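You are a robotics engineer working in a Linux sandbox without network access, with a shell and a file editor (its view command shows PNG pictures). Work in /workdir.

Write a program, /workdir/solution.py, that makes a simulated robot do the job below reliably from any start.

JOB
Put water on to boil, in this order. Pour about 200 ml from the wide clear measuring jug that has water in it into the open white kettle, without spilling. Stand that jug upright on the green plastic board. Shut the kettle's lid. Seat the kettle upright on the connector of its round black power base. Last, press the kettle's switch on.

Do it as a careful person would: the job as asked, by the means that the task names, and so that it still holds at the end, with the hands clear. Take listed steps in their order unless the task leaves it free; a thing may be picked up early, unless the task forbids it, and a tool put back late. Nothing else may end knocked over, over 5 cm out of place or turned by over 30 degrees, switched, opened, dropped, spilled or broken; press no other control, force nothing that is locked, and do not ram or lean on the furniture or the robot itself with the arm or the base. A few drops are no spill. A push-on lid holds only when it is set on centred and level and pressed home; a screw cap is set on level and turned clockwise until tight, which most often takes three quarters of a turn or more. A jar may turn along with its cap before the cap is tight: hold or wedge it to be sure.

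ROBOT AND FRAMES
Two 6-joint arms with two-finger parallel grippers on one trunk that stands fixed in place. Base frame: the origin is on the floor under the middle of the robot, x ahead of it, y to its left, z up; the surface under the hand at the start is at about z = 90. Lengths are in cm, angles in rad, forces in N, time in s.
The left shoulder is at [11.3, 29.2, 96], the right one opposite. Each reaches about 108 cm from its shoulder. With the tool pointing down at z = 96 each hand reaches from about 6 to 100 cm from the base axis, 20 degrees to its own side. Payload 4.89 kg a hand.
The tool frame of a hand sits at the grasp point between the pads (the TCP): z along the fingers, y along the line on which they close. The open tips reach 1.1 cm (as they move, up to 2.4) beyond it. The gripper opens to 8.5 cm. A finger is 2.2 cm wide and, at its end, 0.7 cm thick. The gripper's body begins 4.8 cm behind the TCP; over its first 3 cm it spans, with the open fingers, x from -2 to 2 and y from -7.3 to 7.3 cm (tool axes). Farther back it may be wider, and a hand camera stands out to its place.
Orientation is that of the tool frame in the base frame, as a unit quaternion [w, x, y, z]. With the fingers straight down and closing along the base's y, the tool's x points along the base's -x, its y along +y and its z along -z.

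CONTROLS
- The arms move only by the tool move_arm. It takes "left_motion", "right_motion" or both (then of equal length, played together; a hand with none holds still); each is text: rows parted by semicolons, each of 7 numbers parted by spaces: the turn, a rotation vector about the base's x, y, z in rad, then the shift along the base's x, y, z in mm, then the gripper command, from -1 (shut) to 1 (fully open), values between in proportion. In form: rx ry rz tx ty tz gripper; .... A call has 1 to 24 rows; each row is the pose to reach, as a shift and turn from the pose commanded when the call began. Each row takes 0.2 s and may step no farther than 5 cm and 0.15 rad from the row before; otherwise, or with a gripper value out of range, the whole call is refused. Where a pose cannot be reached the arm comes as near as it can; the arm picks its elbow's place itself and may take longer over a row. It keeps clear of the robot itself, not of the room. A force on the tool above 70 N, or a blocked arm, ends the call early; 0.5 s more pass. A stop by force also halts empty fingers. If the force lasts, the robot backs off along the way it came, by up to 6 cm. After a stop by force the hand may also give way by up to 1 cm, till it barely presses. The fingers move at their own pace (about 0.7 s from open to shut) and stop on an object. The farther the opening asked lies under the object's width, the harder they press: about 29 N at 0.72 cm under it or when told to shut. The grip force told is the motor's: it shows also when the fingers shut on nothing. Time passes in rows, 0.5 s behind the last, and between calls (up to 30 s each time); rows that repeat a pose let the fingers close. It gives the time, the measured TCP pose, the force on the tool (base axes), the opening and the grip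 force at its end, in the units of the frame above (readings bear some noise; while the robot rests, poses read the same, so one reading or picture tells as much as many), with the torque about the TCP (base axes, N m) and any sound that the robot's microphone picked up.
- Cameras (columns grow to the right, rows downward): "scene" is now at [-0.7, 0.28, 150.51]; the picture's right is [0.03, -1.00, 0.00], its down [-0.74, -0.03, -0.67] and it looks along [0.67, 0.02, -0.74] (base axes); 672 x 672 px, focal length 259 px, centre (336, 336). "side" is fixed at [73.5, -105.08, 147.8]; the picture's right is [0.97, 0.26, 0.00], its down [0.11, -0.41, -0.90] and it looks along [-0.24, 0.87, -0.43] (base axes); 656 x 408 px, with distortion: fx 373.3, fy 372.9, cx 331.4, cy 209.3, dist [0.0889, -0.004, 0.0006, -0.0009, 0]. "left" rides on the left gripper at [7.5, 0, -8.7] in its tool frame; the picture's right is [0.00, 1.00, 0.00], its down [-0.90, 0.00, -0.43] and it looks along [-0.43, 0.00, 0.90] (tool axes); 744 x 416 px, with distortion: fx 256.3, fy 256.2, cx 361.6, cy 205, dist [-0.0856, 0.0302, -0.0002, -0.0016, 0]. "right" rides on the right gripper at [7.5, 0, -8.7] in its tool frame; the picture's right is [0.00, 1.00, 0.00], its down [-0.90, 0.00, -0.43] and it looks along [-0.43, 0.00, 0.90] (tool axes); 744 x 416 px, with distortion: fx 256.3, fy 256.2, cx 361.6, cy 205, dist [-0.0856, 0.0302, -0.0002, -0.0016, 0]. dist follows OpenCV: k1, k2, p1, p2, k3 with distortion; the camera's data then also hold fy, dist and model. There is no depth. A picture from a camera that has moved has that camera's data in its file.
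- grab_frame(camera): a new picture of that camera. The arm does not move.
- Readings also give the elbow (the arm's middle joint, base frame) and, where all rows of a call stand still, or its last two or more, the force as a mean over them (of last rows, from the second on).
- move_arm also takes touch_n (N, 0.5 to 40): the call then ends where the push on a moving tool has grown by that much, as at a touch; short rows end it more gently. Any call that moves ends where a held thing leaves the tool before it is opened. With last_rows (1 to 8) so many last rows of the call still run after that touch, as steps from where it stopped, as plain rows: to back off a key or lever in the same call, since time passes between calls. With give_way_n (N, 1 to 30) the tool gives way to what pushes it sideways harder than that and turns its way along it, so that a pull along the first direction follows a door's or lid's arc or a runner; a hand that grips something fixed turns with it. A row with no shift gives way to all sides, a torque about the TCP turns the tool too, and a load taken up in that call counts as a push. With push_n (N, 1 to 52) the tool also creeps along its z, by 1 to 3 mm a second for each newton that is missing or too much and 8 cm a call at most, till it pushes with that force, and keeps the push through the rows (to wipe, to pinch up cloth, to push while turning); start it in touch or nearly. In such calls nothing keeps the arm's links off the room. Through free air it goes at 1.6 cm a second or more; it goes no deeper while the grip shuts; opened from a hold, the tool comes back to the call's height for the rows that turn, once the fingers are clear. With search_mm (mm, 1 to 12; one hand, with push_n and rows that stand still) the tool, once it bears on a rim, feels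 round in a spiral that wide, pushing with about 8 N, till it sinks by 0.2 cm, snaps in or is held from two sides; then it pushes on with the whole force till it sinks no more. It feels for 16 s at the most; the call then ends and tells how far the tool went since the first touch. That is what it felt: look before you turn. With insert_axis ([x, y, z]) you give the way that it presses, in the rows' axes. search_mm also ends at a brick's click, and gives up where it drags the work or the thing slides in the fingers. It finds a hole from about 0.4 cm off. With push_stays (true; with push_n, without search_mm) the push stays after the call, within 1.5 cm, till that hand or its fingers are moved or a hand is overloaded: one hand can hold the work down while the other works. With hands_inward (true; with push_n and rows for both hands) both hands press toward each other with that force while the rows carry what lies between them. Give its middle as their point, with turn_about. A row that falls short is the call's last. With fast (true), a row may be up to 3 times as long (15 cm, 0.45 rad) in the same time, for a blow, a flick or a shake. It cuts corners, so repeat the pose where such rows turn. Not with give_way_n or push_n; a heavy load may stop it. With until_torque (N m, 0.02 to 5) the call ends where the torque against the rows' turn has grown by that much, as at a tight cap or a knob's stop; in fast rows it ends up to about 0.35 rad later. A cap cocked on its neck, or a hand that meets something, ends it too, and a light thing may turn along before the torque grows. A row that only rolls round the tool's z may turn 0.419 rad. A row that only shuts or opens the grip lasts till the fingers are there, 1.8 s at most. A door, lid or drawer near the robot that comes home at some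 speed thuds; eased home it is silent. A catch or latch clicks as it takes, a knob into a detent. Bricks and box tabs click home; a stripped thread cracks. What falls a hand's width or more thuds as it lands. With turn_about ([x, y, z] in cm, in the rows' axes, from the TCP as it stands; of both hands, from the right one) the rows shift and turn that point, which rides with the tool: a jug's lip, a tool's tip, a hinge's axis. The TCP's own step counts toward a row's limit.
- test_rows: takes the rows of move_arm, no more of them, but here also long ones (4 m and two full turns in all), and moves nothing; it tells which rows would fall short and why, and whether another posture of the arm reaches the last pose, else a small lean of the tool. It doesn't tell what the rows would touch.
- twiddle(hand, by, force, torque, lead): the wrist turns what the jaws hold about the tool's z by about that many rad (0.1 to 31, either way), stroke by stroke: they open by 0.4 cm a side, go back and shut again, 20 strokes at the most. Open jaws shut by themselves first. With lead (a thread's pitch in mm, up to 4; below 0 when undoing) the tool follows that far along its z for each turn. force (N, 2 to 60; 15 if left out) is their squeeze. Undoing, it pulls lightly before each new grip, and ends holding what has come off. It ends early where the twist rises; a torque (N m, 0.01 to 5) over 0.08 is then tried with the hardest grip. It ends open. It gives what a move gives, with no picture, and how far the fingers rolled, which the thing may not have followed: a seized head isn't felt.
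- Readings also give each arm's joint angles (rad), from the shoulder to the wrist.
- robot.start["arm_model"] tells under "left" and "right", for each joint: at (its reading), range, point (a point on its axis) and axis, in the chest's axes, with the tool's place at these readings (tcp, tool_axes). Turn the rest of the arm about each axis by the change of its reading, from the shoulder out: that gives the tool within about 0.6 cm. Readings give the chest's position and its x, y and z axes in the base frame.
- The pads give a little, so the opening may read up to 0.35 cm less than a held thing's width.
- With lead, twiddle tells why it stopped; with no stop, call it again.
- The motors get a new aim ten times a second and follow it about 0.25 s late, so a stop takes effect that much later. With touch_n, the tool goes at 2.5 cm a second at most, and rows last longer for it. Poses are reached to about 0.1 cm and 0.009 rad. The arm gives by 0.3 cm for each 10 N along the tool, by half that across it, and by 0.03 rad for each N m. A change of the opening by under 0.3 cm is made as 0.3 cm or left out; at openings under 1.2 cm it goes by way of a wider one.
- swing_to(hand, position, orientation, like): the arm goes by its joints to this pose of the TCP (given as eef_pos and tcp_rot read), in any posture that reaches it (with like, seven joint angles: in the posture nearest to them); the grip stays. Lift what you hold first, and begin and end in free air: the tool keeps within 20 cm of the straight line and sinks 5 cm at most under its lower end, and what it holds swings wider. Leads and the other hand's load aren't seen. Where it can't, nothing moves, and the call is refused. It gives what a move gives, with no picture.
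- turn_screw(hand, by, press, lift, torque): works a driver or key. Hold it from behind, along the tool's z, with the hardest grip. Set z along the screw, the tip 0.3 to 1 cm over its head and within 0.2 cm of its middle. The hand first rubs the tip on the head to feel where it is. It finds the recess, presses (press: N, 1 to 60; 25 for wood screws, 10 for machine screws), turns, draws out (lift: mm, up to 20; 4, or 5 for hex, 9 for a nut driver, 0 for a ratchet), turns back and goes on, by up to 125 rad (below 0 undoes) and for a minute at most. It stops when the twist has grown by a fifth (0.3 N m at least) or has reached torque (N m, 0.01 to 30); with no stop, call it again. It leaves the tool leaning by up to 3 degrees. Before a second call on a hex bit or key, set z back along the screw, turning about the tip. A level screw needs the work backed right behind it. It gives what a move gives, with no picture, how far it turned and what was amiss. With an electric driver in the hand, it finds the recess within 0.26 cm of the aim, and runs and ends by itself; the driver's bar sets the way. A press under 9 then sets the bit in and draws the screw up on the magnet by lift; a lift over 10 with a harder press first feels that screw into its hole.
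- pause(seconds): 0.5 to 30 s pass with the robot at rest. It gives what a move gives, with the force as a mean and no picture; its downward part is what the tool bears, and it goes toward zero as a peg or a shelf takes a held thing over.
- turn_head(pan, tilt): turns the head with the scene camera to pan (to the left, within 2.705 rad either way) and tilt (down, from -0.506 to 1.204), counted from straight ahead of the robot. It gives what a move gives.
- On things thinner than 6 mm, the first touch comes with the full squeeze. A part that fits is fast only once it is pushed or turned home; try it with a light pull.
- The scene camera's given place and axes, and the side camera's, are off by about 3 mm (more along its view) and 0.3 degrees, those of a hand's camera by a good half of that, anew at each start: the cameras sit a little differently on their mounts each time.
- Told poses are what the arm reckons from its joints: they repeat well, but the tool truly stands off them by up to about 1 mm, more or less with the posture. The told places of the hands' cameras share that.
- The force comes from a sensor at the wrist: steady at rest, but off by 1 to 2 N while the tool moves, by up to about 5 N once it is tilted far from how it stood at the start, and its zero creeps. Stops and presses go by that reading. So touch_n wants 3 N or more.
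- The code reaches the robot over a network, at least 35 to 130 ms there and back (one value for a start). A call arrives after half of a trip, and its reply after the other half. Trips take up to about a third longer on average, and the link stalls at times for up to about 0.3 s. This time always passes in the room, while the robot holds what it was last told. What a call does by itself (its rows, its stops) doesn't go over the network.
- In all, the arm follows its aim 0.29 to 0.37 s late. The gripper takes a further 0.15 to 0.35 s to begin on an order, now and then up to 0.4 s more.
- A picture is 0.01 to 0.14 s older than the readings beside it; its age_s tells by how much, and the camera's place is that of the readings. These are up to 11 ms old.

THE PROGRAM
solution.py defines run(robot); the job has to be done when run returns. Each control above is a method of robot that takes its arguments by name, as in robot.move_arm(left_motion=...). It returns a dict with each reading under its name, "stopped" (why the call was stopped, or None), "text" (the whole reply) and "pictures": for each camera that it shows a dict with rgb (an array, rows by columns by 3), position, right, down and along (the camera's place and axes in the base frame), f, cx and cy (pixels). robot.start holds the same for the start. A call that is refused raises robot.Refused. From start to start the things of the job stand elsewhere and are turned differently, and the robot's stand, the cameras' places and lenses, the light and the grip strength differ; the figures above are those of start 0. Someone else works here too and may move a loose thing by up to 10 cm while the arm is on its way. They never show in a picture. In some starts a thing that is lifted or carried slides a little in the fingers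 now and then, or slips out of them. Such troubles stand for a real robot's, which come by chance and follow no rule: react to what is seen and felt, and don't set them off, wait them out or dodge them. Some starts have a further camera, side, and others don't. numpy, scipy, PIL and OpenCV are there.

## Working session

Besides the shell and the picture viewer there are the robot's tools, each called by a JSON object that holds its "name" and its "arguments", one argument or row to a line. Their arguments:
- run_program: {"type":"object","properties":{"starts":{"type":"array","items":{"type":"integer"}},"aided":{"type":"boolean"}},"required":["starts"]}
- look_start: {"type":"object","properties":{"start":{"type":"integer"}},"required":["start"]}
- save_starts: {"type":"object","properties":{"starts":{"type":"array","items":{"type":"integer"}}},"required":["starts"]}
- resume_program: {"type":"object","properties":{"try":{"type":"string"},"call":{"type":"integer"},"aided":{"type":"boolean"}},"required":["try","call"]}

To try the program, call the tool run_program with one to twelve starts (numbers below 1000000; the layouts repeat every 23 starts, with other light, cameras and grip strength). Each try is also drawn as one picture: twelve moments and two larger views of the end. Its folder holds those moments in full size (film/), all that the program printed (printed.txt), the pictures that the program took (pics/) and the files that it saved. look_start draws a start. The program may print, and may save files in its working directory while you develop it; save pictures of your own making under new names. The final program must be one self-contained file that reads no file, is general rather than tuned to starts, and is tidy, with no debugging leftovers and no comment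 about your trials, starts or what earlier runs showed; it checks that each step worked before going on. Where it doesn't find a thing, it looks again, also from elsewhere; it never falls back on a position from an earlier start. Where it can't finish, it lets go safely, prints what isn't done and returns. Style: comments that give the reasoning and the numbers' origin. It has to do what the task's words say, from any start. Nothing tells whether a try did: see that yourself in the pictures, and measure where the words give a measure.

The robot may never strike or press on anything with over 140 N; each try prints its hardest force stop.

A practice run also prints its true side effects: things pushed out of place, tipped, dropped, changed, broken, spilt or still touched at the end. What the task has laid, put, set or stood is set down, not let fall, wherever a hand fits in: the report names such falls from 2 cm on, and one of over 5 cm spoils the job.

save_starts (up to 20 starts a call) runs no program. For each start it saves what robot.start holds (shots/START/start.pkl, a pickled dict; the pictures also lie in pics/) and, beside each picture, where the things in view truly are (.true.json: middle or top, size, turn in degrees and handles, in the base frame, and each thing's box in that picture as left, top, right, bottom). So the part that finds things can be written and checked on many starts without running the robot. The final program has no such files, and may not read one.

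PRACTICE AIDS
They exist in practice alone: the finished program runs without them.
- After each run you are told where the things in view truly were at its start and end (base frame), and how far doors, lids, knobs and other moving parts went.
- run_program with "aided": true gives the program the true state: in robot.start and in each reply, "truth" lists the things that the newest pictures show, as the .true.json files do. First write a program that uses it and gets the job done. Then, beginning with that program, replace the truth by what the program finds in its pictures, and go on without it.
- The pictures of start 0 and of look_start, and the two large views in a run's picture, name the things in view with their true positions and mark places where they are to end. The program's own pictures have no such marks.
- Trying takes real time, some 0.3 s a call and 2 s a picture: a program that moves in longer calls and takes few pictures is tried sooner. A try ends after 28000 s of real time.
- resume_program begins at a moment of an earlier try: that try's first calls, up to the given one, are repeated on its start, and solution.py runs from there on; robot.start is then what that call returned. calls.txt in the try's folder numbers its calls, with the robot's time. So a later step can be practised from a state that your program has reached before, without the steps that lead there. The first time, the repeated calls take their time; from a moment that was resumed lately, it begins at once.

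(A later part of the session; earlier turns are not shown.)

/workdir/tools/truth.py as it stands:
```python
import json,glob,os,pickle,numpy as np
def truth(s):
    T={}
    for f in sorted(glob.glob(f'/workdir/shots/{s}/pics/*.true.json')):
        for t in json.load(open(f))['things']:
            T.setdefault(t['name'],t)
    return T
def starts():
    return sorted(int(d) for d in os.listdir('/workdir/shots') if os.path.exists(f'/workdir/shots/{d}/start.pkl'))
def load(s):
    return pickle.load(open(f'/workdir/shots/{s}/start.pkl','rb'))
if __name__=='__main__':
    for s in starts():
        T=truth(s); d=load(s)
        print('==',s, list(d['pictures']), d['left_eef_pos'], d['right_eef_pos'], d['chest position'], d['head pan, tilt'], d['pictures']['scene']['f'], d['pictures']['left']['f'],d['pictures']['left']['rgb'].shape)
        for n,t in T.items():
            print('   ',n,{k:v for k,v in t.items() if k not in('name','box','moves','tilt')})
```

```bash
cd /workdir; cat src/e_plans.py src/f_water.py
```

```text
# ---------------------------------------------------------------- plans
APPROACH = 9.0  # the fingers come in straight from this far
OPENING = 4.5  # leaves a good centimetre on each side of a handle
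LIFT = 3.0
STEEPEST = rad(84)  # at this tilt the jug is all but empty
SAFE = 0.7  # the least clearance: what the arm's model and a sighting may be off together


def handle_grip(wall, z, pitch, roll):
    """The top bar of a handle between the pads, the finger tips against the wall below it.

    The tips then bear the weight's turning moment, which the pads' friction alone would not hold.
    Nearly shut, they reach 2.3 cm beyond the TCP, and their corners lie 1.1 cm to its side.
    """
    return tool_pose((wall + 2.3 * np.cos(pitch) + 1.1 * np.sin(pitch), 0, z), np.pi, pitch, roll)


@dataclass(eq=False)
class Thing:
    name: str
    outline: callable
    find: callable
    channel: callable
    top: float  # the height at which the cameras aim


@dataclass(eq=False)
class Vessel(Thing):
    balls: np.ndarray
    bar: float  # the handle's width as the gripper reads it
    lean: float  # its tilt while it is carried
    grips: list  # the best first


# Tipped by 30 degrees the jug hangs right under the hand, and the hand points nearly straight down, so it
# can turn the jug anywhere. Only from some 700 ml on would that spill.
JUG = Vessel("the jug", jug_outline, find_vessel, brightness, 12, JUG_BALLS, 2.15, rad(30),
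             [handle_grip(5.65, 12.6, rad(pitch), 0) for pitch in (55, 65, 45, 75)])
# The steeper the fingers, the better they hold the kettle's 12 N; the flatter, the farther the arm reaches.
# The camera goes under the hand, where it shows the kettle's foot and stays clear of the cupboard.
KETTLE = Vessel("the kettle", kettle_outline, find_vessel, brightness, 15, KETTLE_BALLS, 2.3, 0.0,
                [handle_grip(5.85, 16.15, rad(pitch), np.pi) for pitch in (80, 76, 73, 70, 67, 63)])
BOARD = Thing("the board", board_outline, find_board, greenness, 0)
BASE = Thing("the power base", base_outline, find_round, brightness, 2)


def room_for(hand, path, opening, obstacles, touched=()):
    """The arm's clearance along a path of the tool; far below zero if it cannot follow the path."""
    q = inverse(hand, path)
    return -99 if q is None else arm_clearance(hand, q, opening, obstacles, touched)


def room_to_take(hand, at, grip, obstacles):
    """Clearance for coming in and lifting; the same holds for setting down and drawing back."""
    tool = at @ grip
    return room_for(hand, line(backed(tool, APPROACH), tool, shifted(tool, LIFT * UP)), OPENING, obstacles)


def room_to_carry(hand, vessel, path, grip, obstacles):
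    room = room_for(hand, path @ grip, vessel.bar, obstacles)
    return room if room < -9 else min(room, clearance(obstacles, placed(path, vessel.balls[:, :3]), vessel.balls[:, 3]))


def tracks(a, b, height, bypass):
    """Corner points of ways from a to b at a height: straight, round the point `bypass`, or by the front."""
    def raised(*points):
        return np.array([a, *((x, y, height) for x, y, _ in points), b])

    yield raised(a, b)
    if bypass is not None:
        first, last = (np.arctan2(*(p - bypass)[1::-1]) for p in (a, b))
        short = wrap(last - first)
        for sweep, radius in itertools.product((short, short - 2 * np.pi * np.sign(short)), (18, 24)):
            yield raised(*(bypass + radius * heading(first + sweep * np.linspace(0.2, 0.9, 6))))
    elif abs(a[0] - b[0]) > 15:
        # The gap at the wall is entered and left by the front, on a slope, to stay under the cupboard.
        for short, side in itertools.product((5, 12), (0, 8)):
            lane = np.array([(min(28, abs(a[0] - b[0])), side, 0), (short, side / 2, 0)])
            yield raised(a, *(b - lane)) if b[0] > a[0] else raised(*(a - lane[::-1]), b)


def routes(start, goal, lean, bypass):
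    """Paths of a held vessel between two poses, turning either way: (cost, path), the cheapest first."""
    # Tipping about the middle of the foot lowers its edge, 5 cm out; the vessel rises by as much.
    a, b = (T[:3, 3] + 5 * max(np.sin(lean) - np.sin(tilt_of(T)), 0) * UP for T in (start, goal))
    options = [(0, np.array([a, b]))]
    # The mugs are up to 9.8 cm high. The lower way leaves little room for a slide, so it costs more.
    for dearer, height in ((0, 14.5), (20, 11.5)):
        options += [(dearer, track) for track in tracks(a, b, COUNTER + height + 5 * np.sin(lean), bypass)]
    turn = wrap(yaw_of(goal) - yaw_of(start))
    found = [(0, line(start, goal))] if within(start, goal, 12, 35) else []
    for (dearer, track), sweep in itertools.product(options, (turn, turn - 2 * np.pi * np.sign(turn))):
        marks = np.r_[0, np.cumsum(np.linalg.norm(np.diff(track, axis=0), axis=1) + 1e-6)]
        share = np.linspace(0, 1, int(max(marks[-1] / 2.5, abs(sweep) / 0.1)) + 2)
        at = np.transpose([np.interp(share * marks[-1], marks, axis) for axis in track.T])
        # What slips beyond the counter's front edge, near x = 35, would fall to the floor.
        cost = dearer + marks[-1] + 10 * abs(sweep) + 4 * max(0, 39 - track[:, 0].min())
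        found.append((cost, leaning(at, yaw_of(start) + share * sweep, lean)))
    return sorted(found, key=lambda route: route[0])


def tightness(room):
    """What little clearance costs, in centimetres of detour."""
    return 10 * max(0, 2.5 - room) + 100 * max(0, 1.3 - room)


def best_route(hand, vessel, start, goal, grip, obstacles, bypass=None):
    """The cheapest route with room enough: (cost, path), or None."""
    best = None
    # After a slide the start itself may be tight; then the route must only not be tighter.
    needed = np.clip(room_to_carry(hand, vessel, start[None], grip, obstacles) - 0.2, -3, SAFE)
    for cost, path in routes(start, goal, vessel.lean, bypass):
        if best and cost > best[0] - 15:
            break
        if inverse(hand, path @ grip) is not None:
            path = np.concatenate([line(start, path[0])[:-1], path, line(path[-1], goal)[1:]])
            room = room_to_carry(hand, vessel, path, grip, obstacles)
            if room >= needed and (not best or cost + tightness(room) < best[0]):
                best = cost + tightness(room), path
    return best


def pour_path(kettle, yaw, tilts, wet):
    """Jug poses for these tilts. From the tilt `wet` on, the lip stays over the kettle's mouth.

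    The stream leaves the lip forward by about 1.5 cm, so the lip stands that far short of the middle.
    Below `wet` the jug draws back, as its body would else swing down into the kettle.
    """
    dry = np.maximum(0, 1 - tilts / wet)[:, None]
    # The jug's underside falls away from the lip, and has to pass over the kettle's spout.
    height = 2.2 + np.maximum(0, 5.0 / np.tan(np.maximum(tilts, wet)) - 0.8)[:, None]
    lip = kettle[:3, 3] + (1.5 + 14 * dry) * heading(yaw) + (KETTLE_HEIGHT + height + 2 * dry) * UP
    return leaning(lip, yaw, tilts) @ pose(-JUG_LIP)


def plan_pour(hand, start, grip, kettle, wet, obstacles):
    """The cheapest way to bring the held jug to the kettle and pour: (cost, yaw, route), or None."""
    found = []
    # The open lid stands at the handle's side, so the jug comes from the side of the spout.
    for yaw in yaw_of(kettle) + np.pi + rad(np.arange(-44, 45, 11)):
        pour = pour_path(kettle, yaw, np.linspace(JUG.lean, STEEPEST, 15), wet)
        room = room_to_carry(hand, JUG, pour, grip, obstacles)
        route = room >= SAFE and best_route(hand, JUG, start, pour[0], grip, obstacles, kettle[:3, 3])
        if route:
            found.append((route[0] + tightness(room) + 100, yaw, route[1]))  # pouring counts as a metre's way
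    return min(found, key=lambda option: option[0], default=None)


def plan_set_down(hand, vessel, start, grip, goals, obstacles, bypass=None, usable=None):
    """The cheapest route to just over one of the goals (cost, pose): (cost, goal, route), or None."""
    best = None
    bounds = [cost + np.linalg.norm((goal - start)[:2, 3]) + 10 * abs(wrap(yaw_of(goal) - yaw_of(start)))
              for cost, goal in goals]
    for k in np.argsort(bounds):
        cost, goal = goals[k]
        if best and bounds[k] > best[0] - 30:
            break
        room = room_to_take(hand, goal, grip, obstacles)
        route = room >= SAFE and best_route(hand, vessel, start, shifted(goal, LIFT * UP), grip, obstacles, bypass)
        if route:
            cost += route[0] + tightness(room)
            if (not best or cost < best[0]) and (not usable or usable(goal)):
                best = cost, goal, route[1]
    return best


def board_spots(board):
    """Places for the jug: the board's middle, or along it, yet short of the grip hole at one end."""
    return [(5 * abs(along), upright(point(board, (along, 0, 0)), yaw))
            for along in (0, -4, 4, -8, 8) for yaw in rad(np.arange(0, 360, 15))]


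def base_spots(base):
    """The kettle on its base, with both its handle and its switch turned toward the robot."""
    return [(abs(yaw - 200) / 2, upright(point(base, BASE_SEAT * UP), rad(yaw))) for yaw in range(150, 241, 10)]


def counter_spots(corner, near):
    """Places in the counter's free front strip, for setting a vessel down on the way."""
    return [(abs(aside), upright((corner[0] - 64, near[1, 3] + aside, COUNTER), yaw))
            for aside in (0, -7, 7, -14, 14, -28, 28, 42) for yaw in rad(np.arange(0, 360, 30))
            if near[1, 3] + aside < corner[1] - 15]


def fingertip_paths(tips, facing, pitches):
    """Tool paths that lead the tips of the shut fingers along these points, in various orientations."""
    for pitch, turn, roll in itertools.product(pitches, (0, 30, -30, 60, -60), (180, 0, 90, -90)):
        yield line(*(backed(tool_pose(tip, facing + rad(turn), rad(pitch), rad(roll)), 2.4) for tip in tips))


def lid_paths(kettle):
    """From behind the open lid, along the arc of a point between its knob and its edge, till it falls."""
    tips = [point(kettle @ pose(HINGE, (0, angle, 0)), (-9.4, 0, 0)) for angle in rad([114, 90, 75, 60])]
    return fingertip_paths([tips[0] + 5 * UP, *tips], yaw_of(kettle) + np.pi, (80, 60))


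def lid_pressing_paths(kettle):
    """Down to just over the shut lid, beside its knob."""
    tip = point(kettle, (-2.6, 2.6, KETTLE_HEIGHT + 2.4))
    return fingertip_paths([tip + 5 * UP, tip], yaw_of(kettle) + np.pi, (85, 70))


def switch_paths(kettle):
    """Down to just over the switch, with the fingers slanting in, since the kettle stands right behind it."""
    tip, yaw = point(kettle, SWITCH), yaw_of(kettle) + SWITCH_YAW
    return fingertip_paths([tip + 7 * UP + 3 * heading(yaw), tip + 1.2 * UP], yaw + np.pi, (70, 60, 80))


def views(hand, target, distance, elevations):
    """Joint angles from which the hand's camera looks at a point, with the camera's places."""
    for elevation, azimuth, roll in itertools.product(rad(elevations), rad(np.arange(0, 360, 30)), (0, np.pi)):
        eye = target + distance * (np.cos(elevation) * heading(azimuth) + np.sin(elevation) * UP)
        q = inverse(hand, camera_pose(eye, target, azimuth + roll))
        if q is not None:
            yield q[0], eye


# ---------------------------------------------------------------- the water
# The wrist's force sensor drifts by as much as 200 ml weigh, so the water is measured by sight. The inside
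# of the jug is a cone on a flat floor; the water fills it up to a level plane.
JUG_FLOOR, JUG_BORE, JUG_TAPER = 0.5, 4.85, 0.062  # the floor's height, the radius at z = 0 and its growth
JUG_CREST = np.array([-6.35, 0.0, JUG_HEIGHT])  # the flow ends when the water is level with this point


def volume_below(up, level):
    """The millilitres in the jug below the plane `up` . p = level, summed over thin slices."""
    z, thickness = np.linspace(JUG_FLOOR, JUG_HEIGHT, 200, endpoint=False, retstep=True)
    z += thickness / 2
    radius = JUG_BORE + JUG_TAPER * z
    chord = np.clip((up[2] * z - level) / (np.hypot(up[0], up[1]) * radius + 1e-9), -1, 1)
    return (radius ** 2 * (np.arccos(chord) - chord * np.sqrt(1 - chord ** 2))).sum() * thickness


def retained(tilt):
    """What stays in the jug at a tilt: all that lies below the crest of its spout."""
    up = leaning((0, 0, 0), 0, tilt)[2, :3]
    return volume_below(up, up @ JUG_CREST)


def tilt_for(volume):
    tilts = rad(np.arange(90, 0, -1))
    return np.interp(volume, [retained(tilt) for tilt in tilts], tilts)


def shore_outline(eye, up, level):
    """Where the water meets the wall, as far as it is seen through the jug's mouth."""
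    spoke = ring(1, 0, 90)
    slope = spoke @ up
    z = (level - JUG_BORE * slope) / (up[2] + JUG_TAPER * slope)
    rows = edge((JUG_BORE + JUG_TAPER * z)[:, None] * spoke + z[:, None] * UP, EITHER)
    crossing = rows[:, :3] + (eye - rows[:, :3]) * ((JUG_HEIGHT - z) / (eye[2] - z))[:, None]
    return rows[(z > JUG_FLOOR + 0.8) & (np.hypot(crossing[:, 0], crossing[:, 1]) < JUG_RADIUS - 0.6)]


def shore_ratings(jug, picture, volumes):
    """How well the picture of the tipped jug shows a shore line for each of these volumes."""
    up = jug[2, :3]
    levels = np.linspace(-5, 12, 100)
    levels = np.interp(volumes, [volume_below(up, level) for level in levels], levels)
    return np.array([matcher(partial(shore_outline, up=up, level=level), jug, [picture], 1.0)(jug[None])[0]
                     for level in levels])
```

```bash
cd /workdir; cat src/g_job.py
```

```text
# ---------------------------------------------------------------- the robot in the kitchen
# Clutter rates up to about 0.12 on the mean, and sums to 11 above that at most; a thing in view to 20 or more.
CLUTTER, SURE = 0.12, 12
# Where a hand waits, as joint angles: high, and out of the way of the other arm and the head's camera.
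PARKED = {"left": np.array([-0.55, -0.45, 1.35, 0.9, np.pi / 2, 0]),
          "right": np.array([-1.0, 0.0, 1.15, 1.15, np.pi / 2, 0])}


def stayed(was, now):
    """Whether two sightings agree as well as those of different cameras do."""
    return within(was, now, 1.5, 12)


class Worker:
    """Knows where things are, finds them anew, and takes, carries and sets down the vessels."""

    def __init__(self, robot):
        self.link = Link(robot)
        self.left, self.right = Arm(self.link, "left"), Arm(self.link, "right")
        self.corner = None
        self.at = {}  # the things' poses, as last seen
        self.lid_angle = LID_OPEN
        self.holder = self.held = self.grip = None  # the arm, its vessel and the tool's pose in that

    # ------------------------------------------------------------ moving
    def other(self, arm):
        return self.right if arm is self.left else self.left

    def free_arms(self, near):
        arms = (self.left, self.right) if near[1] > -12 else (self.right, self.left)
        return [arm for arm in arms if arm is not self.holder]

    def obstacles(self, but=None):
        found = kitchen_obstacles(self.corner)
        for vessel, shape, height in ((JUG, jug_obstacles, 15),
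                                      (KETTLE, partial(kettle_obstacles, lid_angle=self.lid_angle), 32)):
            if vessel not in self.at:  # then it may stand anywhere along the front
                found.append(box((-77, -150, 0), (-48, 0, height), pose(self.corner)))
            elif vessel is not but:
                found += shape(self.at[vessel])
        return found

    def obstacles_now(self, arm):
        return self.obstacles() + [cluster(*self.other(arm).body())]

    def obstacles_at_work(self, arm, vessel):
        """What is in the way of an arm that handles a vessel; the other arm will be parked by then."""
        hand = self.other(arm).hand
        centres, radii = arm_balls(hand, PARKED[hand][None], 8.5)
        return self.obstacles(vessel) + [cluster(centres[0], radii)]

    def travel(self, arm, goal):
        """Move an empty hand to these joint angles, round everything known."""
        way = plan_way(arm.hand, arm.joints, goal, arm.opening, self.obstacles_now(arm))
        if way is None or not arm.follow(forward(arm.hand, way)[0]):
            raise Upset(f"the {arm.hand} arm has no free way")

    def park(self, arm):
        if np.abs(arm.joints - PARKED[arm.hand]).max() > 0.05:
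            self.travel(arm, PARKED[arm.hand])

    def reach(self, arm, tool):
        goal = inverse(arm.hand, tool)
        if goal is None:
            raise Upset(f"the {arm.hand} arm cannot reach there")
        self.park(self.other(arm))
        self.travel(arm, goal[0])

    # ------------------------------------------------------------ seeing
    def picture(self, camera, reply):
        screens = [self.left.body(), self.right.body()]
        if self.held and camera != self.holder.hand:
            axis = np.linspace(5 * UP, self.held.top * UP, 3)
            screens.append((placed(self.at[self.held], axis), np.full(3, 7.0)))
        return Picture(reply["pictures"][camera], [np.concatenate(part) for part in zip(*screens)])

    def look(self, camera):
        return self.picture(camera, self.link.call("grab_frame", camera=camera))

    def look_from(self, arm, target, distance, elevations, unlike=()):
        """A picture of a point from the nearest free place away from the earlier ones; none if there is none."""
        obstacles = self.obstacles_now(arm)
        options = sorted(views(arm.hand, target, distance, elevations),
                         key=lambda view: effort(view[0] - arm.joints))
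        for q, eye in options:
            sight = np.linspace(eye, target + ring(5, 0, 6), 12)[:7]
            if (all(np.linalg.norm(eye - picture.eye) > distance / 2 for picture in unlike)
                    and clearance(obstacles, sight, 0) > 0
                    and arm_clearance(arm.hand, q[None], 8.5, obstacles) > 3):
                self.travel(arm, q)
                if arm.opening < OPENING:  # shut fingers stand in the middle of the picture
                    arm.grip(OPENING)
                return [self.look(arm.hand)]
        return []

    def outline(self, thing):
        return partial(kettle_outline, lid_angle=self.lid_angle) if thing is KETTLE else thing.outline

    def region(self, thing):
        """Two corners of where to search: the gap at the wall for the power base, else the counter's front."""
        return self.corner[:2] - (((26, 100), (6, 45)) if thing is BASE else ((76, 140), (48, 10)))

    def at_the_back(self, thing):
        return self.at[thing][0, 3] > self.corner[0] - 33

    def spot(self, thing, pictures, anywhere=False):
        """A standing thing's pose if the pictures leave no doubt of it, else None."""
        outline = self.outline(thing)
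        support = partial(evidence, outline, pictures=pictures, channel=thing.channel)
        if anywhere:
            at = thing.find(outline, *self.region(thing), COUNTER + BOARD_SIZE[2] * (thing is BOARD), pictures)[0]
        else:
            # Someone may have moved it by 10 cm. On its base, the kettle may also stand a little askew.
            was, askew = self.at[thing], thing is KETTLE and self.at_the_back(thing)
            at = thing.find(outline, was[:2, 3] - 12, was[:2, 3] + 12, was[2, 3], pictures)[0]
            spread = (0.4, 0.4, 0.3 * askew, 0.04 * askew, 0.04 * askew, 0.04 * (thing is not BASE))
            still = refine(outline, was, pictures, spread, thing.channel)[0]
            at = at if support(at) > support(still) + 3 else still
        return at if support(at, clutter=CLUTTER) > SURE else None

    def locate(self, thing, pictures):
        """Find a standing thing. While in doubt, look from elsewhere: at its last place, then all over."""
        low, high = self.region(thing)
        aims = [(point(self.at[thing], thing.top * UP), False)] * 2 if thing in self.at else []
        aims += [(np.r_[low + (0.5, share) * (high - low), COUNTER + thing.top], True) for share in (0.5, 0.25, 0.75)]
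        looks = ((aim, anywhere, arm) for aim, anywhere in aims for arm in self.free_arms(aim))
        found = self.spot(thing, pictures, thing not in self.at) if pictures else None
        while found is None:
            aim, anywhere, arm = next(looks, (None,) * 3)
            if arm is None:
                raise Unfinished(f"{thing.name} cannot be found standing")
            more = self.look_from(arm, aim, 38, (80, 65, 50), pictures)
            if more:
                pictures = pictures + more
                found = self.spot(thing, more + [self.look("scene")], anywhere)
        self.at[thing] = found

    def look_closely(self, thing, distance=32):
        """Find a thing anew from close above. The head's picture helps to tell which way it is turned."""
        aim = point(self.at[thing], thing.top * UP)
        close = []
        for arm in self.free_arms(aim):
            close = close or self.look_from(arm, aim, distance, (75, 60))
        self.locate(thing, close + [self.look("scene")])
        if close and not (thing is KETTLE and self.at_the_back(thing)):
            # The hand's camera alone gives the place best, and in the terms of its own arm.
            polished, rated = refine(self.outline(thing), self.at[thing], close, (0.4, 0.4, 0, 0, 0, 0), thing.channel)
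            if rated > 0.2:
                self.at[thing] = polished

    def watch(self, thing, pictures, must_see=False):
        """Make sure that the thing which the held vessel is bound for is still there."""
        was, seen = self.at[thing], self.spot(thing, pictures)
        if must_see if seen is None else not stayed(was, seen):
            self.look_closely(thing)
            self.park(self.other(self.holder))
            if not stayed(was, self.at[thing]):
                raise Upset(f"{thing.name} has been moved")

    def holds(self):
        return self.held is not None and abs(self.holder.read("gripper_width") - self.held.bar) < 0.7

    def check_hold(self):
        """Make sure of the held vessel, and measure how it now sits in the fingers. Gives the picture."""
        arm, vessel = self.holder, self.held
        picture = self.look(arm.hand)
        if not self.holds():
            raise Upset(f"{vessel.name} has slipped out of the fingers")
        at, rated = find_held(self.outline(vessel), arm.pose @ np.linalg.inv(self.grip), self.grip[:3, 3], picture)
        if rated > 0.2:
            grip = np.linalg.inv(at) @ arm.pose
            # A small change is the measure's own scatter, which the mean of old and new lessens.
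            self.grip = blend(self.grip, grip, 0.5) if within(self.grip, grip, 0.25, 1.5) else grip
        self.at[vessel] = arm.pose @ np.linalg.inv(self.grip)
        return picture

    # ------------------------------------------------------------ handling
    def take(self, vessel, arm, grip):
        arm.grip(OPENING)
        was = self.at[vessel]
        self.reach(arm, backed(was @ grip, APPROACH))
        self.locate(vessel, [self.look(arm.hand)])
        if not stayed(was, self.at[vessel]):
            raise Upset(f"{vessel.name} has been moved")
        tool = self.at[vessel] @ grip
        self.reach(arm, backed(tool, APPROACH))
        arm.go(tool, step=0.5, touch_n=6)
        seen, rated = refine(self.outline(vessel), self.at[vessel], [self.look(arm.hand)], (0.2, 0.2, 0, 0, 0, 0.02))
        if rated < CLUTTER or gap(arm.pose, seen @ grip)[0] > 0.8 or abs(arm.grip(0) - vessel.bar) > 0.4:
            self.let_go(arm)
            raise Upset(f"the fingers have missed the handle of {vessel.name}")
        self.holder, self.held, self.grip = arm, vessel, np.linalg.inv(seen) @ arm.pose
        self.lead(line(seen, shifted(seen, LIFT * UP)), step=0.7)
        self.check_hold()

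    def lead(self, path, step=2.0, turn=0.08):
        """Lead the held vessel along a path; gently, so that the water stays calm and the grip holds."""
        arm, vessel = self.holder, self.held
        arrived = arm.follow(np.concatenate([arm.pose[None], path[1:] @ self.grip]), step, turn)
        self.at[vessel] = arm.pose @ np.linalg.inv(self.grip)
        if not self.holds():
            raise Upset(f"{vessel.name} has slipped out of the fingers")
        if not arrived:
            raise Upset(f"the arm has stopped short with {vessel.name}")

    def carry(self, route, bound_for=None):
        """Follow a route in stretches of about 20 cm, with a look at the grip and the goal after each."""
        planned = self.grip
        for first, last in itertools.pairwise(np.linspace(0, len(route) - 1, len(route) // 9 + 2).astype(int)):
            self.lead(route[first:last + 1])
            picture = self.check_hold()
            if not within(planned, self.grip, 0.5, 4):
                raise Upset(f"{self.held.name} has slid in the fingers")
            if bound_for is BASE:  # the kettle hides it from the hand, and in the end from the head too
                self.watch(BASE, [self.look("scene")])
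            elif bound_for:
                self.watch(bound_for, [self.look("scene"), picture], must_see=last == len(route) - 1)

    def let_go(self, arm):
        arm.grip(OPENING)
        self.holder = self.held = self.grip = None
        arm.go(backed(arm.pose, APPROACH), step=1.5)

    def set_down(self, goal, route, onto=None):
        """Carry the held vessel to a place, lower it until it bears there, let go, and see that it stands."""
        vessel, arm = self.held, self.holder
        self.carry(route, onto)
        self.lead(line(self.at[vessel], shifted(goal, 2 * UP), shifted(goal, 1.2 * UP)), step=0.7)
        hanging = arm.read("contact_force")[2]
        # The kettle's first touch may be on the rim or the cord; with most of its weight on it, it settles.
        arm.go(shifted(goal, -1.0 * UP) @ self.grip, step=0.12, touch_n=9 if vessel is KETTLE else 5)
        self.at[vessel] = arm.pose @ np.linalg.inv(self.grip)
        if self.holds() and not self.link.reply["stopped"] and arm.read("contact_force")[2] < hanging + 2.5:
            raise Upset(f"nothing bears {vessel.name}")
        self.let_go(arm)
        self.at[vessel] = goal
        self.locate(vessel, [self.look(arm.hand)])

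    def on_board(self, at, margin):
        """Whether a pose is over the board, at least this far from its edges."""
        return (np.abs(point(np.linalg.inv(self.at[BOARD]), at[:3, 3])[:2]) < BOARD_SIZE[:2] / 2 - margin).all()

    def recover(self):
        """Draw the hand back from a vessel that has slipped out; it is to be searched for below."""
        if self.held and not self.holds():
            vessel, lost = self.held, self.at[self.held]
            rise = BASE_SEAT if self.at_the_back(vessel) else BOARD_SIZE[2] * self.on_board(lost, 0)
            self.at[vessel] = upright((*lost[:2, 3], COUNTER + rise), yaw_of(lost))
            self.let_go(self.holder)

    # ------------------------------------------------------------ planning
    # A plan is a function of the arm, the held vessel's pose and the grip: (cost, goal, route), or None.
    def plan_to(self, vessel, goals, usable=None):
        def plan(arm, start, grip):
            bypass = self.at[KETTLE][:3, 3] if vessel is JUG else None
            obstacles = self.obstacles_at_work(arm, vessel)
            return plan_set_down(arm.hand, vessel, start, grip, goals, obstacles, bypass, usable)
        return plan

    def plan_aside(self, vessel, usable=None):
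        spots = [spot for spot in counter_spots(self.corner, self.at[vessel]) if not self.on_board(spot[1], -9)]
        return self.plan_to(vessel, spots, usable)

    def choose_grip(self, vessel, at, plan, then=None):
        """An arm and a grip to take a standing vessel and go on by the plan, at best also by the next; or None."""
        fallback = None
        for arm, grip in itertools.product((self.left, self.right), vessel.grips):
            way = (room_to_take(arm.hand, at, grip, self.obstacles_at_work(arm, vessel)) >= SAFE
                   and plan(arm, shifted(at, LIFT * UP), grip))
            if way and (not then or then(arm, way[2][-1], grip)):
                return arm, grip
            fallback = fallback or way and (arm, grip)
        return fallback

    def fetch(self, vessel, plan, then=None):
        """Get a vessel into a hand so that the plan works, and give its goal and route.

        If need be the vessel is first stood on the counter, where a hand can take it in a better way.
        """
        usable = partial(self.choose_grip, vessel, plan=plan)
        for _ in range(4):
            if not self.held:
                self.look_closely(vessel)
                at = self.at[vessel]
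                choice = usable(at, then=then) or self.choose_grip(vessel, at, self.plan_aside(vessel, usable))
                if not choice:
                    break
                self.take(vessel, *choice)
            holding = self.holder, self.at[vessel], self.grip
            way = plan(*holding)
            if way and any(within(self.grip, grip, 1.3, 7) for grip in vessel.grips):
                return way[1:]
            # A grip that has slid far is renewed, unless the goal is nearer than a place to do that.
            aside = self.plan_aside(vessel, usable)(*holding)
            if way and (not aside or way[0] < aside[0] + 30):
                return way[1:]
            if not aside:
                break
            self.set_down(*aside[1:])
        raise Unfinished(f"the arms have no way for {vessel.name}")

    def plan_poke(self, paths, kettle, lid_angles):
        """The arm and the roomiest of these paths, on which only shut fingers meet the kettle; or None."""
        touched = [part for angle in lid_angles for part in kettle_obstacles(kettle, angle)]
        paths = list(paths)
        for arm in (self.left, self.right):
            obstacles = self.obstacles_at_work(arm, KETTLE)
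            options = []
            for path in paths:
                room = room_for(arm.hand, path, 0, obstacles, touched)
                if room >= SAFE:
                    far = effort(inverse(arm.hand, path[0])[0] - arm.joints)
                    options.append((len(options) + tightness(room) + 3 * far, path))
            if options:
                return arm, min(options, key=lambda option: option[0])[1]
        return None

    def begin_poke(self, paths, lid_angles):
        """Bring shut fingers to the start of one of these paths at the kettle; gives the arm and the path."""
        was = self.at[KETTLE]
        choice = self.plan_poke(paths, was, lid_angles)
        if not choice:
            raise Unfinished("the fingers cannot get there")
        arm, path = choice
        arm.grip(0)
        self.reach(arm, path[0])
        seen = self.spot(KETTLE, [self.look(arm.hand)])
        if seen is not None and not stayed(was, seen):
            self.at[KETTLE] = seen
            raise Upset("the kettle has been moved")
        return choice
```

```bash
cd /workdir; cat src/h_steps.py; cat tools/mockjob.py; cat devjob.py
```

```text
# ---------------------------------------------------------------- the job
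WANTED = 200.0  # millilitres
TRIES = 12  # for each step; every slide in the fingers takes one


class Job(Worker):
    """The steps. Each can begin again from whatever state an upset has left."""

    def __init__(self, robot):
        super().__init__(robot)
        self.filled = self.water = None  # millilitres in the jug, at first and now

    def attempt(self, step):
        for tries_left in reversed(range(TRIES)):
            try:
                return step()
            except Upset as upset:
                self.recover()
                if not tries_left:
                    raise
                print(f"Going on from a new look: {upset}.")

    def survey(self):
        start = self.link.robot.start
        first = [self.picture(camera, start) for camera in ("scene", "left", "right")]
        # The robot stands within a hand's breadth of the same place before the counter.
        corner, rated = find_round(kitchen_outline, (98, 72), (122, 96), COUNTER, first[:1])
        for pan in (0.3, 0.0, 0.6):
            if rated < 0.17:
                self.link.call("turn_head", pan=pan, tilt=0.65)
                corner, rated = find_round(kitchen_outline, (90, 64), (130, 104), COUNTER, [self.look("scene")])
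        if rated < 0.17:
            raise Unfinished("the counter cannot be made out")
        self.corner = corner[:3, 3]
        for thing in (KETTLE, JUG, BOARD):
            if thing not in self.at:
                self.locate(thing, first)
        self.park(self.right)

    # ------------------------------------------------------------ pouring
    def measure_water(self):
        """Read the water's shore line in the tipped jug, at two tilts or more; None if it stays in doubt."""
        volumes = np.arange(10, 500, 2.0)
        ratings = []
        for tilt in JUG.lean + rad([0, 7, 12, -7, 3]):
            jug = self.at[JUG]
            if abs(tilt_of(jug) - tilt) > rad(2):
                rise = 5 * max(np.sin(tilt) - np.sin(tilt_of(jug)), 0)
                self.lead(line(jug, leaning(jug[:3, 3] + rise * UP, yaw_of(jug), tilt)), turn=0.05)
            self.link.call("pause", seconds=2)  # for the water to come to rest
            picture = self.check_hold()
            ratings.append(shore_ratings(self.at[JUG], picture, volumes))
            # A shore line rates 0.2 or more, the jug's printed scale and reflections 0.11 at most.
            if len(ratings) > 1 and np.mean(ratings, 0).max() > 0.17 - 0.015 * len(ratings):
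                return volumes[np.mean(ratings, 0).argmax()]
        return None

    def wet(self):
        """A tilt safely short of that at which the water runs; the jug is taken as half full till measured."""
        return np.clip(tilt_for(300 if self.water is None else self.water) - rad(8), rad(35), rad(60))

    def way_to_pour(self, arm, start, grip):
        return plan_pour(arm.hand, start, grip, self.at[KETTLE], self.wet(), self.obstacles_at_work(arm, JUG))

    def way_to_board(self, arm, start, grip):
        return self.plan_to(JUG, board_spots(self.at[BOARD]))(arm, start, grip)

    def tip_out(self, yaw, keep):
        """Tip the jug over the kettle until it can hold only `keep` ml, and tip it back."""
        kettle, wet, end = self.at[KETTLE], self.wet(), min(tilt_for(keep), STEEPEST)

        def tip(to, turn):
            self.lead(pour_path(kettle, yaw, np.linspace(tilt_of(self.at[JUG]), to, 20), wet), turn=turn)

        try:
            tip(wet, 0.04)
            self.watch(KETTLE, [self.look("scene"), self.check_hold()], must_see=True)
            # Under 2 degrees a second keeps the stream thin. Between stretches the grip is measured anew.
            for _ in range(12):
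                now = tilt_of(self.at[JUG])
                if now > end - rad(0.4):
                    break
                tip(min(end, now + rad(7)), 0.006)
                self.check_hold()
            self.link.call("pause", seconds=5)  # for the last of it to run over the lip
            self.check_hold()
            self.water = min(self.water, retained(max(tilt_of(self.at[JUG]), end)))
        finally:
            if self.holds():
                tip(wet, 0.04)
                tip(JUG.lean, 0.06)

    def pour(self):
        if self.filled is None:
            self.fetch(JUG, self.way_to_pour, then=self.way_to_board)
            self.filled = self.water = self.measure_water()
            if self.filled is None:
                raise Unfinished("the water in the jug cannot be made out")
        keep = max(self.filled - WANTED, 0)
        for _ in range(3):
            yaw, route = self.fetch(JUG, self.way_to_pour)
            self.carry(route, KETTLE)
            self.tip_out(yaw, keep)
            # A rest of under 25 ml hardly reaches the wall; then what the tilt has left has to do.
            seen = self.measure_water() if self.water > 25 else None
            if seen is not None and abs(seen - self.water) < 45:
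                self.water = seen
            short = WANTED - (self.filled - self.water)
            if short < 18 or keep <= 0:
                break
            keep -= short
        print(f"Poured about {self.filled - self.water:.0f} of {self.filled:.0f} ml.")
        if abs(short) > 40:
            print("Not done as asked: that is not about 200 ml.")

    def stand_jug_on_board(self):
        self.set_down(*self.fetch(JUG, self.way_to_board), BOARD)
        if not self.on_board(self.at[JUG], JUG_FOOT + 1):
            raise Upset("the jug does not stand well on the board")

    # ------------------------------------------------------------ the kettle
    def see_lid(self, picture):
        """Tell by a picture whether the lid is up or down."""
        def support(angle):
            outline = partial(kettle_outline, lid_angle=angle)
            return evidence(outline, refine(outline, self.at[KETTLE], [picture], (0.3, 0.3, 0, 0, 0, 0.03))[0], [picture])
        self.lid_angle = max((LID_OPEN, 0.0), key=support)

    def shut_lid(self):
        """Push the lid over. It falls shut and its catch clicks; without a click it is pressed home."""
        self.look_closely(KETTLE)
        clicks = self.link.clicks
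        if self.lid_angle:
            arm, path = self.begin_poke(lid_paths(self.at[KETTLE]), rad([82, 60]))
            arm.follow(path, step=0.5, touch_n=6)
            self.link.call("pause", seconds=1)
            arm.go(shifted(arm.pose, 4 * UP))
            self.see_lid(self.look(arm.hand))
            if self.link.clicks > clicks:
                self.lid_angle = 0.0
            elif self.lid_angle:
                raise Upset("the lid is still up")
        if self.link.clicks == clicks:
            arm, path = self.begin_poke(lid_pressing_paths(self.at[KETTLE]), [0.0])
            arm.go(shifted(path[-1], -2.5 * UP), step=0.2, touch_n=15)
            pressed = self.link.reply["stopped"]
            arm.go(path[0], step=1)
            if not pressed:
                self.lid_angle = LID_OPEN
                raise Upset("the lid is not down")

    def seat_kettle(self):
        if BASE not in self.at:
            if self.held or self.at_the_back(KETTLE):  # it has been badly seated, and hides the base
                self.set_down(*self.fetch(KETTLE, self.plan_aside(KETTLE)))
            self.locate(BASE, [])
        if not self.held and not self.at_the_back(KETTLE):
            self.look_closely(BASE, 25)
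        goal, route = self.fetch(KETTLE, self.plan_to(KETTLE, base_spots(self.at[BASE]),
                                                      lambda at: self.plan_poke(switch_paths(at), at, [0.0])))
        self.set_down(goal, route, BASE)
        # The dish leaves the foot 0.6 cm of play, and a cord that lies in it tilts the kettle by up to 5 degrees.
        if not within(goal, self.at[KETTLE], 1.6, 10):
            del self.at[BASE]
            raise Upset("the kettle does not sit in the middle of its base")

    def press_switch(self):
        """The switch clicks as it goes down. Off the connector it does not stay, and clicks again."""
        if BASE not in self.at:
            self.attempt(self.seat_kettle)
        arm, path = self.begin_poke(switch_paths(self.at[KETTLE]), [0.0])
        clicks = self.link.clicks
        arm.follow(path, step=0.5, touch_n=5)
        arm.go(shifted(path[-1], -2.8 * UP), step=0.1, touch_n=9)
        arm.go(path[-1], path[0], step=1)
        self.link.call("pause", seconds=2)
        if self.link.clicks == clicks:
            self.look_closely(KETTLE)
            raise Upset("the switch has not gone down")
        if (self.link.clicks - clicks) % 2 == 0:
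            del self.at[BASE]
            raise Upset("the switch has sprung back, so the kettle is not on the connector")

    def withdraw(self):
        """Stand down what is still held, and take both hands away."""
        if self.held:
            way = self.plan_aside(self.held)(self.holder, self.at[self.held], self.grip)
            if not way:
                raise Unfinished(f"there is no safe place for {self.held.name}")
            self.set_down(*way[1:])
        if self.corner is not None:
            self.park(self.left)
            self.park(self.right)


def run(robot):
    job = Job(robot)
    steps = [("finding the things", job.survey), ("pouring the water", job.pour),
             ("standing the jug on the board", job.stand_jug_on_board), ("shutting the lid", job.shut_lid),
             ("seating the kettle", job.seat_kettle), ("pressing the switch", job.press_switch)]
    try:
        while steps:
            job.attempt(steps[0][1])
            del steps[0]
        print("The kettle is on.")
    except Unfinished as reason:
        print(f"Not done, since {reason}: {', '.join(name for name, _ in steps)}.")
    try:
        job.attempt(job.withdraw)
    except Unfinished as reason:
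        print(f"The hands are not clear, since {reason}.")
"""Runs the whole logic on a kinematic stand-in with perfect sight."""
import sys,traceback,time; sys.path[:0]=['/workdir/tools','/workdir']
import job as J
from devlib import *
import truth as TR
def layout(s):
    T=TR.truth(s); b=T['plastic board']
    return true_pose(T,'measuring jug'),true_pose(T,'kettle'),np.r_[T['kettle base']['centre'][:2],90],upright((*b['centre'][:2],91.1),rad(b['yaw'])),true_corner(s)
def rnd(d):
    sh=np.r_[d.choice([-5,0,0,5],2),0]
    while 1:
        j=np.array([d.uniform(39,53),d.uniform(-14,18),90]); k=np.array([d.uniform(42,54),d.uniform(14,54),90])
        if np.linalg.norm(j-k)>22: break
    return upright(j+sh,d.uniform(-np.pi,np.pi)),upright(k+sh,d.uniform(-np.pi,np.pi)),sh+[d.uniform(92,99),d.uniform(4,21),90],upright(sh+(d.uniform(44,49),d.uniform(-41,-34),91.1),rad(d.uniform(-100,-80))),sh+(110,84.2,90)
def callers(): return [f.name for f in traceback.extract_stack()]
class Mock:
    class Refused(Exception): pass
    def __init__(s,start):
        s.start=TR.load(start); s.r={k:v for k,v in s.start.items() if k!='pictures'}; s.n=0; s.pics=0
        s.P={h:forward(h,np.delete(s.r[h+'_joint angles'],2)[None])[0][0] for h in('left','right')}; s.minx=99
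    def reply(s,dt):
        s.n+=1; s.r=dict(s.r); s.r.update(time=round(s.r['time']+dt,1),pictures={},stopped=None,text=''); return s.r
    def move_arm(s,left_motion=None,right_motion=None,**kw):
        h='left' if left_motion else 'right'; C=callers()
        rows=np.array([[float(x) for x in r.split()] for r in (left_motion or right_motion).split(';')]); assert len(rows)<=24
        P0=s.P[h]; path=[P0]
        for r in rows:
            T=pose(P0[:3,3]+r[3:6]/10,r[:3]); T[:3,:3]=T[:3,:3]@P0[:3,:3]; path.append(T)
        path=np.array(path); d,a=gap(path[:-1],path[1:]); assert d.max()<=5 and a.max()<=.15,(d.max(),a.max())
        stop=kw.get('touch_n') and 'set_down' in C[-7:]
        if stop: path[-1]=shifted(path[-1],(path[0][2,3]-1.2-path[-1][2,3])*UP)
        q=inverse(h,path[-1])
        if q is None: print('MOCK: unreachable',path[-1][:3,3],C[-7:-3]); q=np.delete(s.r[h+'_joint angles'],2)[None]
        r=s.reply(.2*len(rows)+.5); s.P[h]=path[-1]; x,y,z,w=Rotation.from_matrix(path[-1][:3,:3]).as_quat()
        width=(rows[-1,6]+1)*4.25
        if width<1 and ('take' in C or s.job.held): width=2.2
        r.update({h+'_eef_pos':list(path[-1][:3,3]),h+'_tcp_rot':[w,x,y,z],h+'_joint angles':list(np.insert(q[0],2,0)),h+'_gripper_width':width})
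        if stop: r['stopped']='touch'
        return r
    def grab_frame(s,camera):
        r=s.reply(2); s.pics+=1; r['pictures']={camera:s.start['pictures'][camera]}; return r
    def pause(s,seconds):
        r=s.reply(seconds)
        if callers()[-4] in('shut_lid','press_switch'): r['text']='heard: click'
        return r
J.refine=lambda o,g,*a,**k:(g,.5)
J.evidence=lambda *a,**k:0
J.find_held=lambda o,e,*a:(e,.5)
class MJob(Job):
    def spot(s,thing,pictures,anywhere=False): return s.at.get(thing,s.true[thing])
    def take(s,v,arm,g): s.log.append(f'take {v.name[4:]} {arm.hand} {np.degrees(np.arcsin(-g[2,2])):.0f}'); super().take(v,arm,g)
    def set_down(s,goal,route,onto=None): s.log.append(f'down {onto and onto.name[4:]} n{len(route)} z{route[:,2,3].max():.0f} x{route[:,0,3].min():.0f} yaw{np.degrees(yaw_of(goal)):.0f}'); super().set_down(goal,route,onto)
    def look_from(s,arm,*a):
        r=super().look_from(arm,*a)
        if not r: s.log.append('noview '+arm.hand+' '+callers()[-3])
        return r
    def survey(s):
        for t in (KETTLE,JUG,BOARD): s.at[t]=s.true[t]
        s.park(s.right)
def test(start,l):
    m=Mock(start); j=m.job=MJob(m); j.log=[]
    j.true={JUG:l[0],KETTLE:l[1],BASE:pose(l[2]),BOARD:l[3]}; j.corner=l[4]
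    J.shore_ratings=lambda jug,p,v:.3*np.exp(-((v-(j.water or 260))/8)**2)
    J.Job=lambda r:j; J.print=lambda t:j.log.append(t) if not t.startswith(('Poured','The kettle is on')) else None
    J.TRIES=3; J.run(m); return '; '.join(j.log)[:600],m.n,m.pics,m.r['time']
if __name__=='__main__':
    a=sys.argv[1:]
    L=[(i,0,rnd(np.random.default_rng(i))) for i in range(int(a[1]),int(a[2]))] if a[:1]==['r'] else [(s,s,layout(s)) for s in (list(map(int,a)) or [s for s in TR.starts() if s<23 or s==28])]
    for n,s,l in L:
        t=time.time()
        try: o=test(s,l)
        except Exception: o=traceback.format_exc()
        print(n,np.round(l[0][:2,3]),round(np.degrees(yaw_of(l[0]))),np.round(l[1][:2,3]),round(np.degrees(yaw_of(l[1]))),o,round(time.time()-t),flush=True)
"""Development wrapper: logs calls, sightings against the truth, and saves what each picture truly shows."""
from devlib import *
import job as J, json, re, traceback
class DLink(Link):
    def __init__(s,robot):
        super().__init__(robot); s.T={}; s.note(robot.start); s.n=0; s.log=[]
    def note(s,r):
        for t in r.get('truth') or []: s.T[t['name']]=t
    def call(s,name,**kw):
        r=super().call(name,**kw); s.note(r); s.n+=1
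        h=[l for l in r['text'].splitlines() if l.startswith('heard')]
        if r['stopped'] or h:
            hand='right' if 'right_motion' in kw else 'left'
            print(f'   [{s.n}] t={s.reply["time"]}',r['stopped'],h,s.reply[hand+'_eef_pos'],s.reply[hand+'_contact_force'])
        return r
NAMES={JUG:'measuring jug',KETTLE:'kettle'}
def perr(A,P):
    D=np.linalg.inv(P)@A; return f'{D[:3,3]} {np.degrees(Rotation.from_matrix(D[:3,:3]).as_rotvec())}'
class DJob(Job):
    def __init__(s,robot):
        super().__init__(robot); s.link=DLink(robot); s.left.link=s.right.link=s.link; s.meta=[]
    def say(s,*a): print(f'[{s.link.n}] t={s.link.reply["time"]}',*a,flush=True)
    def terr(s,v):
        if NAMES[v] not in s.link.T: return f'{s.at[v][:3,3]} yaw {np.degrees(yaw_of(s.at[v])):.0f} tilt {np.degrees(tilt_of(s.at[v])):.1f}'
        P=true_pose(s.link.T,NAMES[v]); return f'err {perr(s.at[v],P)} true {P[:3,3]} tilt {np.degrees(tilt_of(P)):.1f}/{s.link.T[NAMES[v]]["tilt"]}'
    def look(s,c):
        p=super().look(c); r=s.link.reply
        s.meta.append(dict(n=s.link.n,camera=c,by=[f.name for f in traceback.extract_stack()[-5:-1]],T=dict(s.link.T),corner=None if s.corner is None else s.corner.tolist(),water=(s.filled,s.water),held=s.held and s.held.name,holder=s.holder and s.holder.hand,lid=s.lid_angle,
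            at={v.name:a.tolist() for v,a in s.at.items()},grip=None if s.grip is None else s.grip.tolist(),base=None if s.base is None else s.base.tolist(),
            r={k:r[k] for k in r if k.endswith(('joint angles','gripper_width','eef_pos','tcp_rot','contact_force')) or k=='time'}))
        json.dump(s.meta,open('meta.json','w')); return p
    def search(s,name,find,pictures,*a):
        def f(p): h=find(p); s.say('  search',name,len(p),h[0][:3,3],round(np.degrees(yaw_of(h[0]))),'rated',round(h[1],2)); return h
        return super().search(name,f,pictures,*a)
    def sight(s,v,p):
        r=super().sight(v,p); s.say('sight',v.name,r,s.terr(v)); return r
    def check_hold(s):
        r=super().check_hold(); s.say('hold',s.held.name,s.terr(s.held),'grip',s.grip[:3,3],round(np.degrees(np.arcsin(-s.grip[2,2])),1),s.holder.read('gripper_width'),s.holder.read('grasp_force')); return r
    def measure_water(s):
        v=super().measure_water(); s.say('water',v); return v
    def lower(s,goal):
        h=super().lower(goal); s.say('lowered',round(h,2),s.terr(s.held),s.holder.read('contact_force')); return h
    def take(s,arm,v,g):
        s.say('take',arm.hand,v.name,round(np.degrees(np.arcsin(-g[2,2]))),'cam',np.sign(g[2,0])); super().take(arm,v,g)
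def run(robot):
    j=DJob(robot)
    try:
        for step in (j.survey,j.pour,j.stand_jug_on_board,j.shut_lid,j.seat_kettle,j.press_switch):
            j.say('=====',step.__name__); step()
    except Exception: traceback.print_exc(file=sys.stdout)
    pass
def restore(robot,run,n):
    import glob
    run=glob.glob(f'/workdir/runs/{run}*')[0]; s=int(run.split('start')[-1]); m=[m for m in json.load(open(run+'/meta.json')) if m['n']<=n][-1]
    j=DJob(robot); j.link.T={**m['T'],**j.link.T}; V={v.name:v for v in (JUG,KETTLE)}
    j.at={V[k]:np.array(a) for k,a in m['at'].items()}; j.lid_angle=m['lid']; j.corner=np.array(m['corner']) if m.get('corner') else true_corner(s)
    j.base=None if m['base'] is None else np.array(m['base'])
    b=j.link.T['plastic board']; j.board=upright((*b['centre'][:2],91.1),rad(b['yaw']))
    j.filled,j.water=m.get('water',(None,None))
    if m['held']:
        j.held=V[m['held']]; j.holder=getattr(j,m['holder']); j.grip=np.array(m['grip']); j.holder.opening=0
    return j
```

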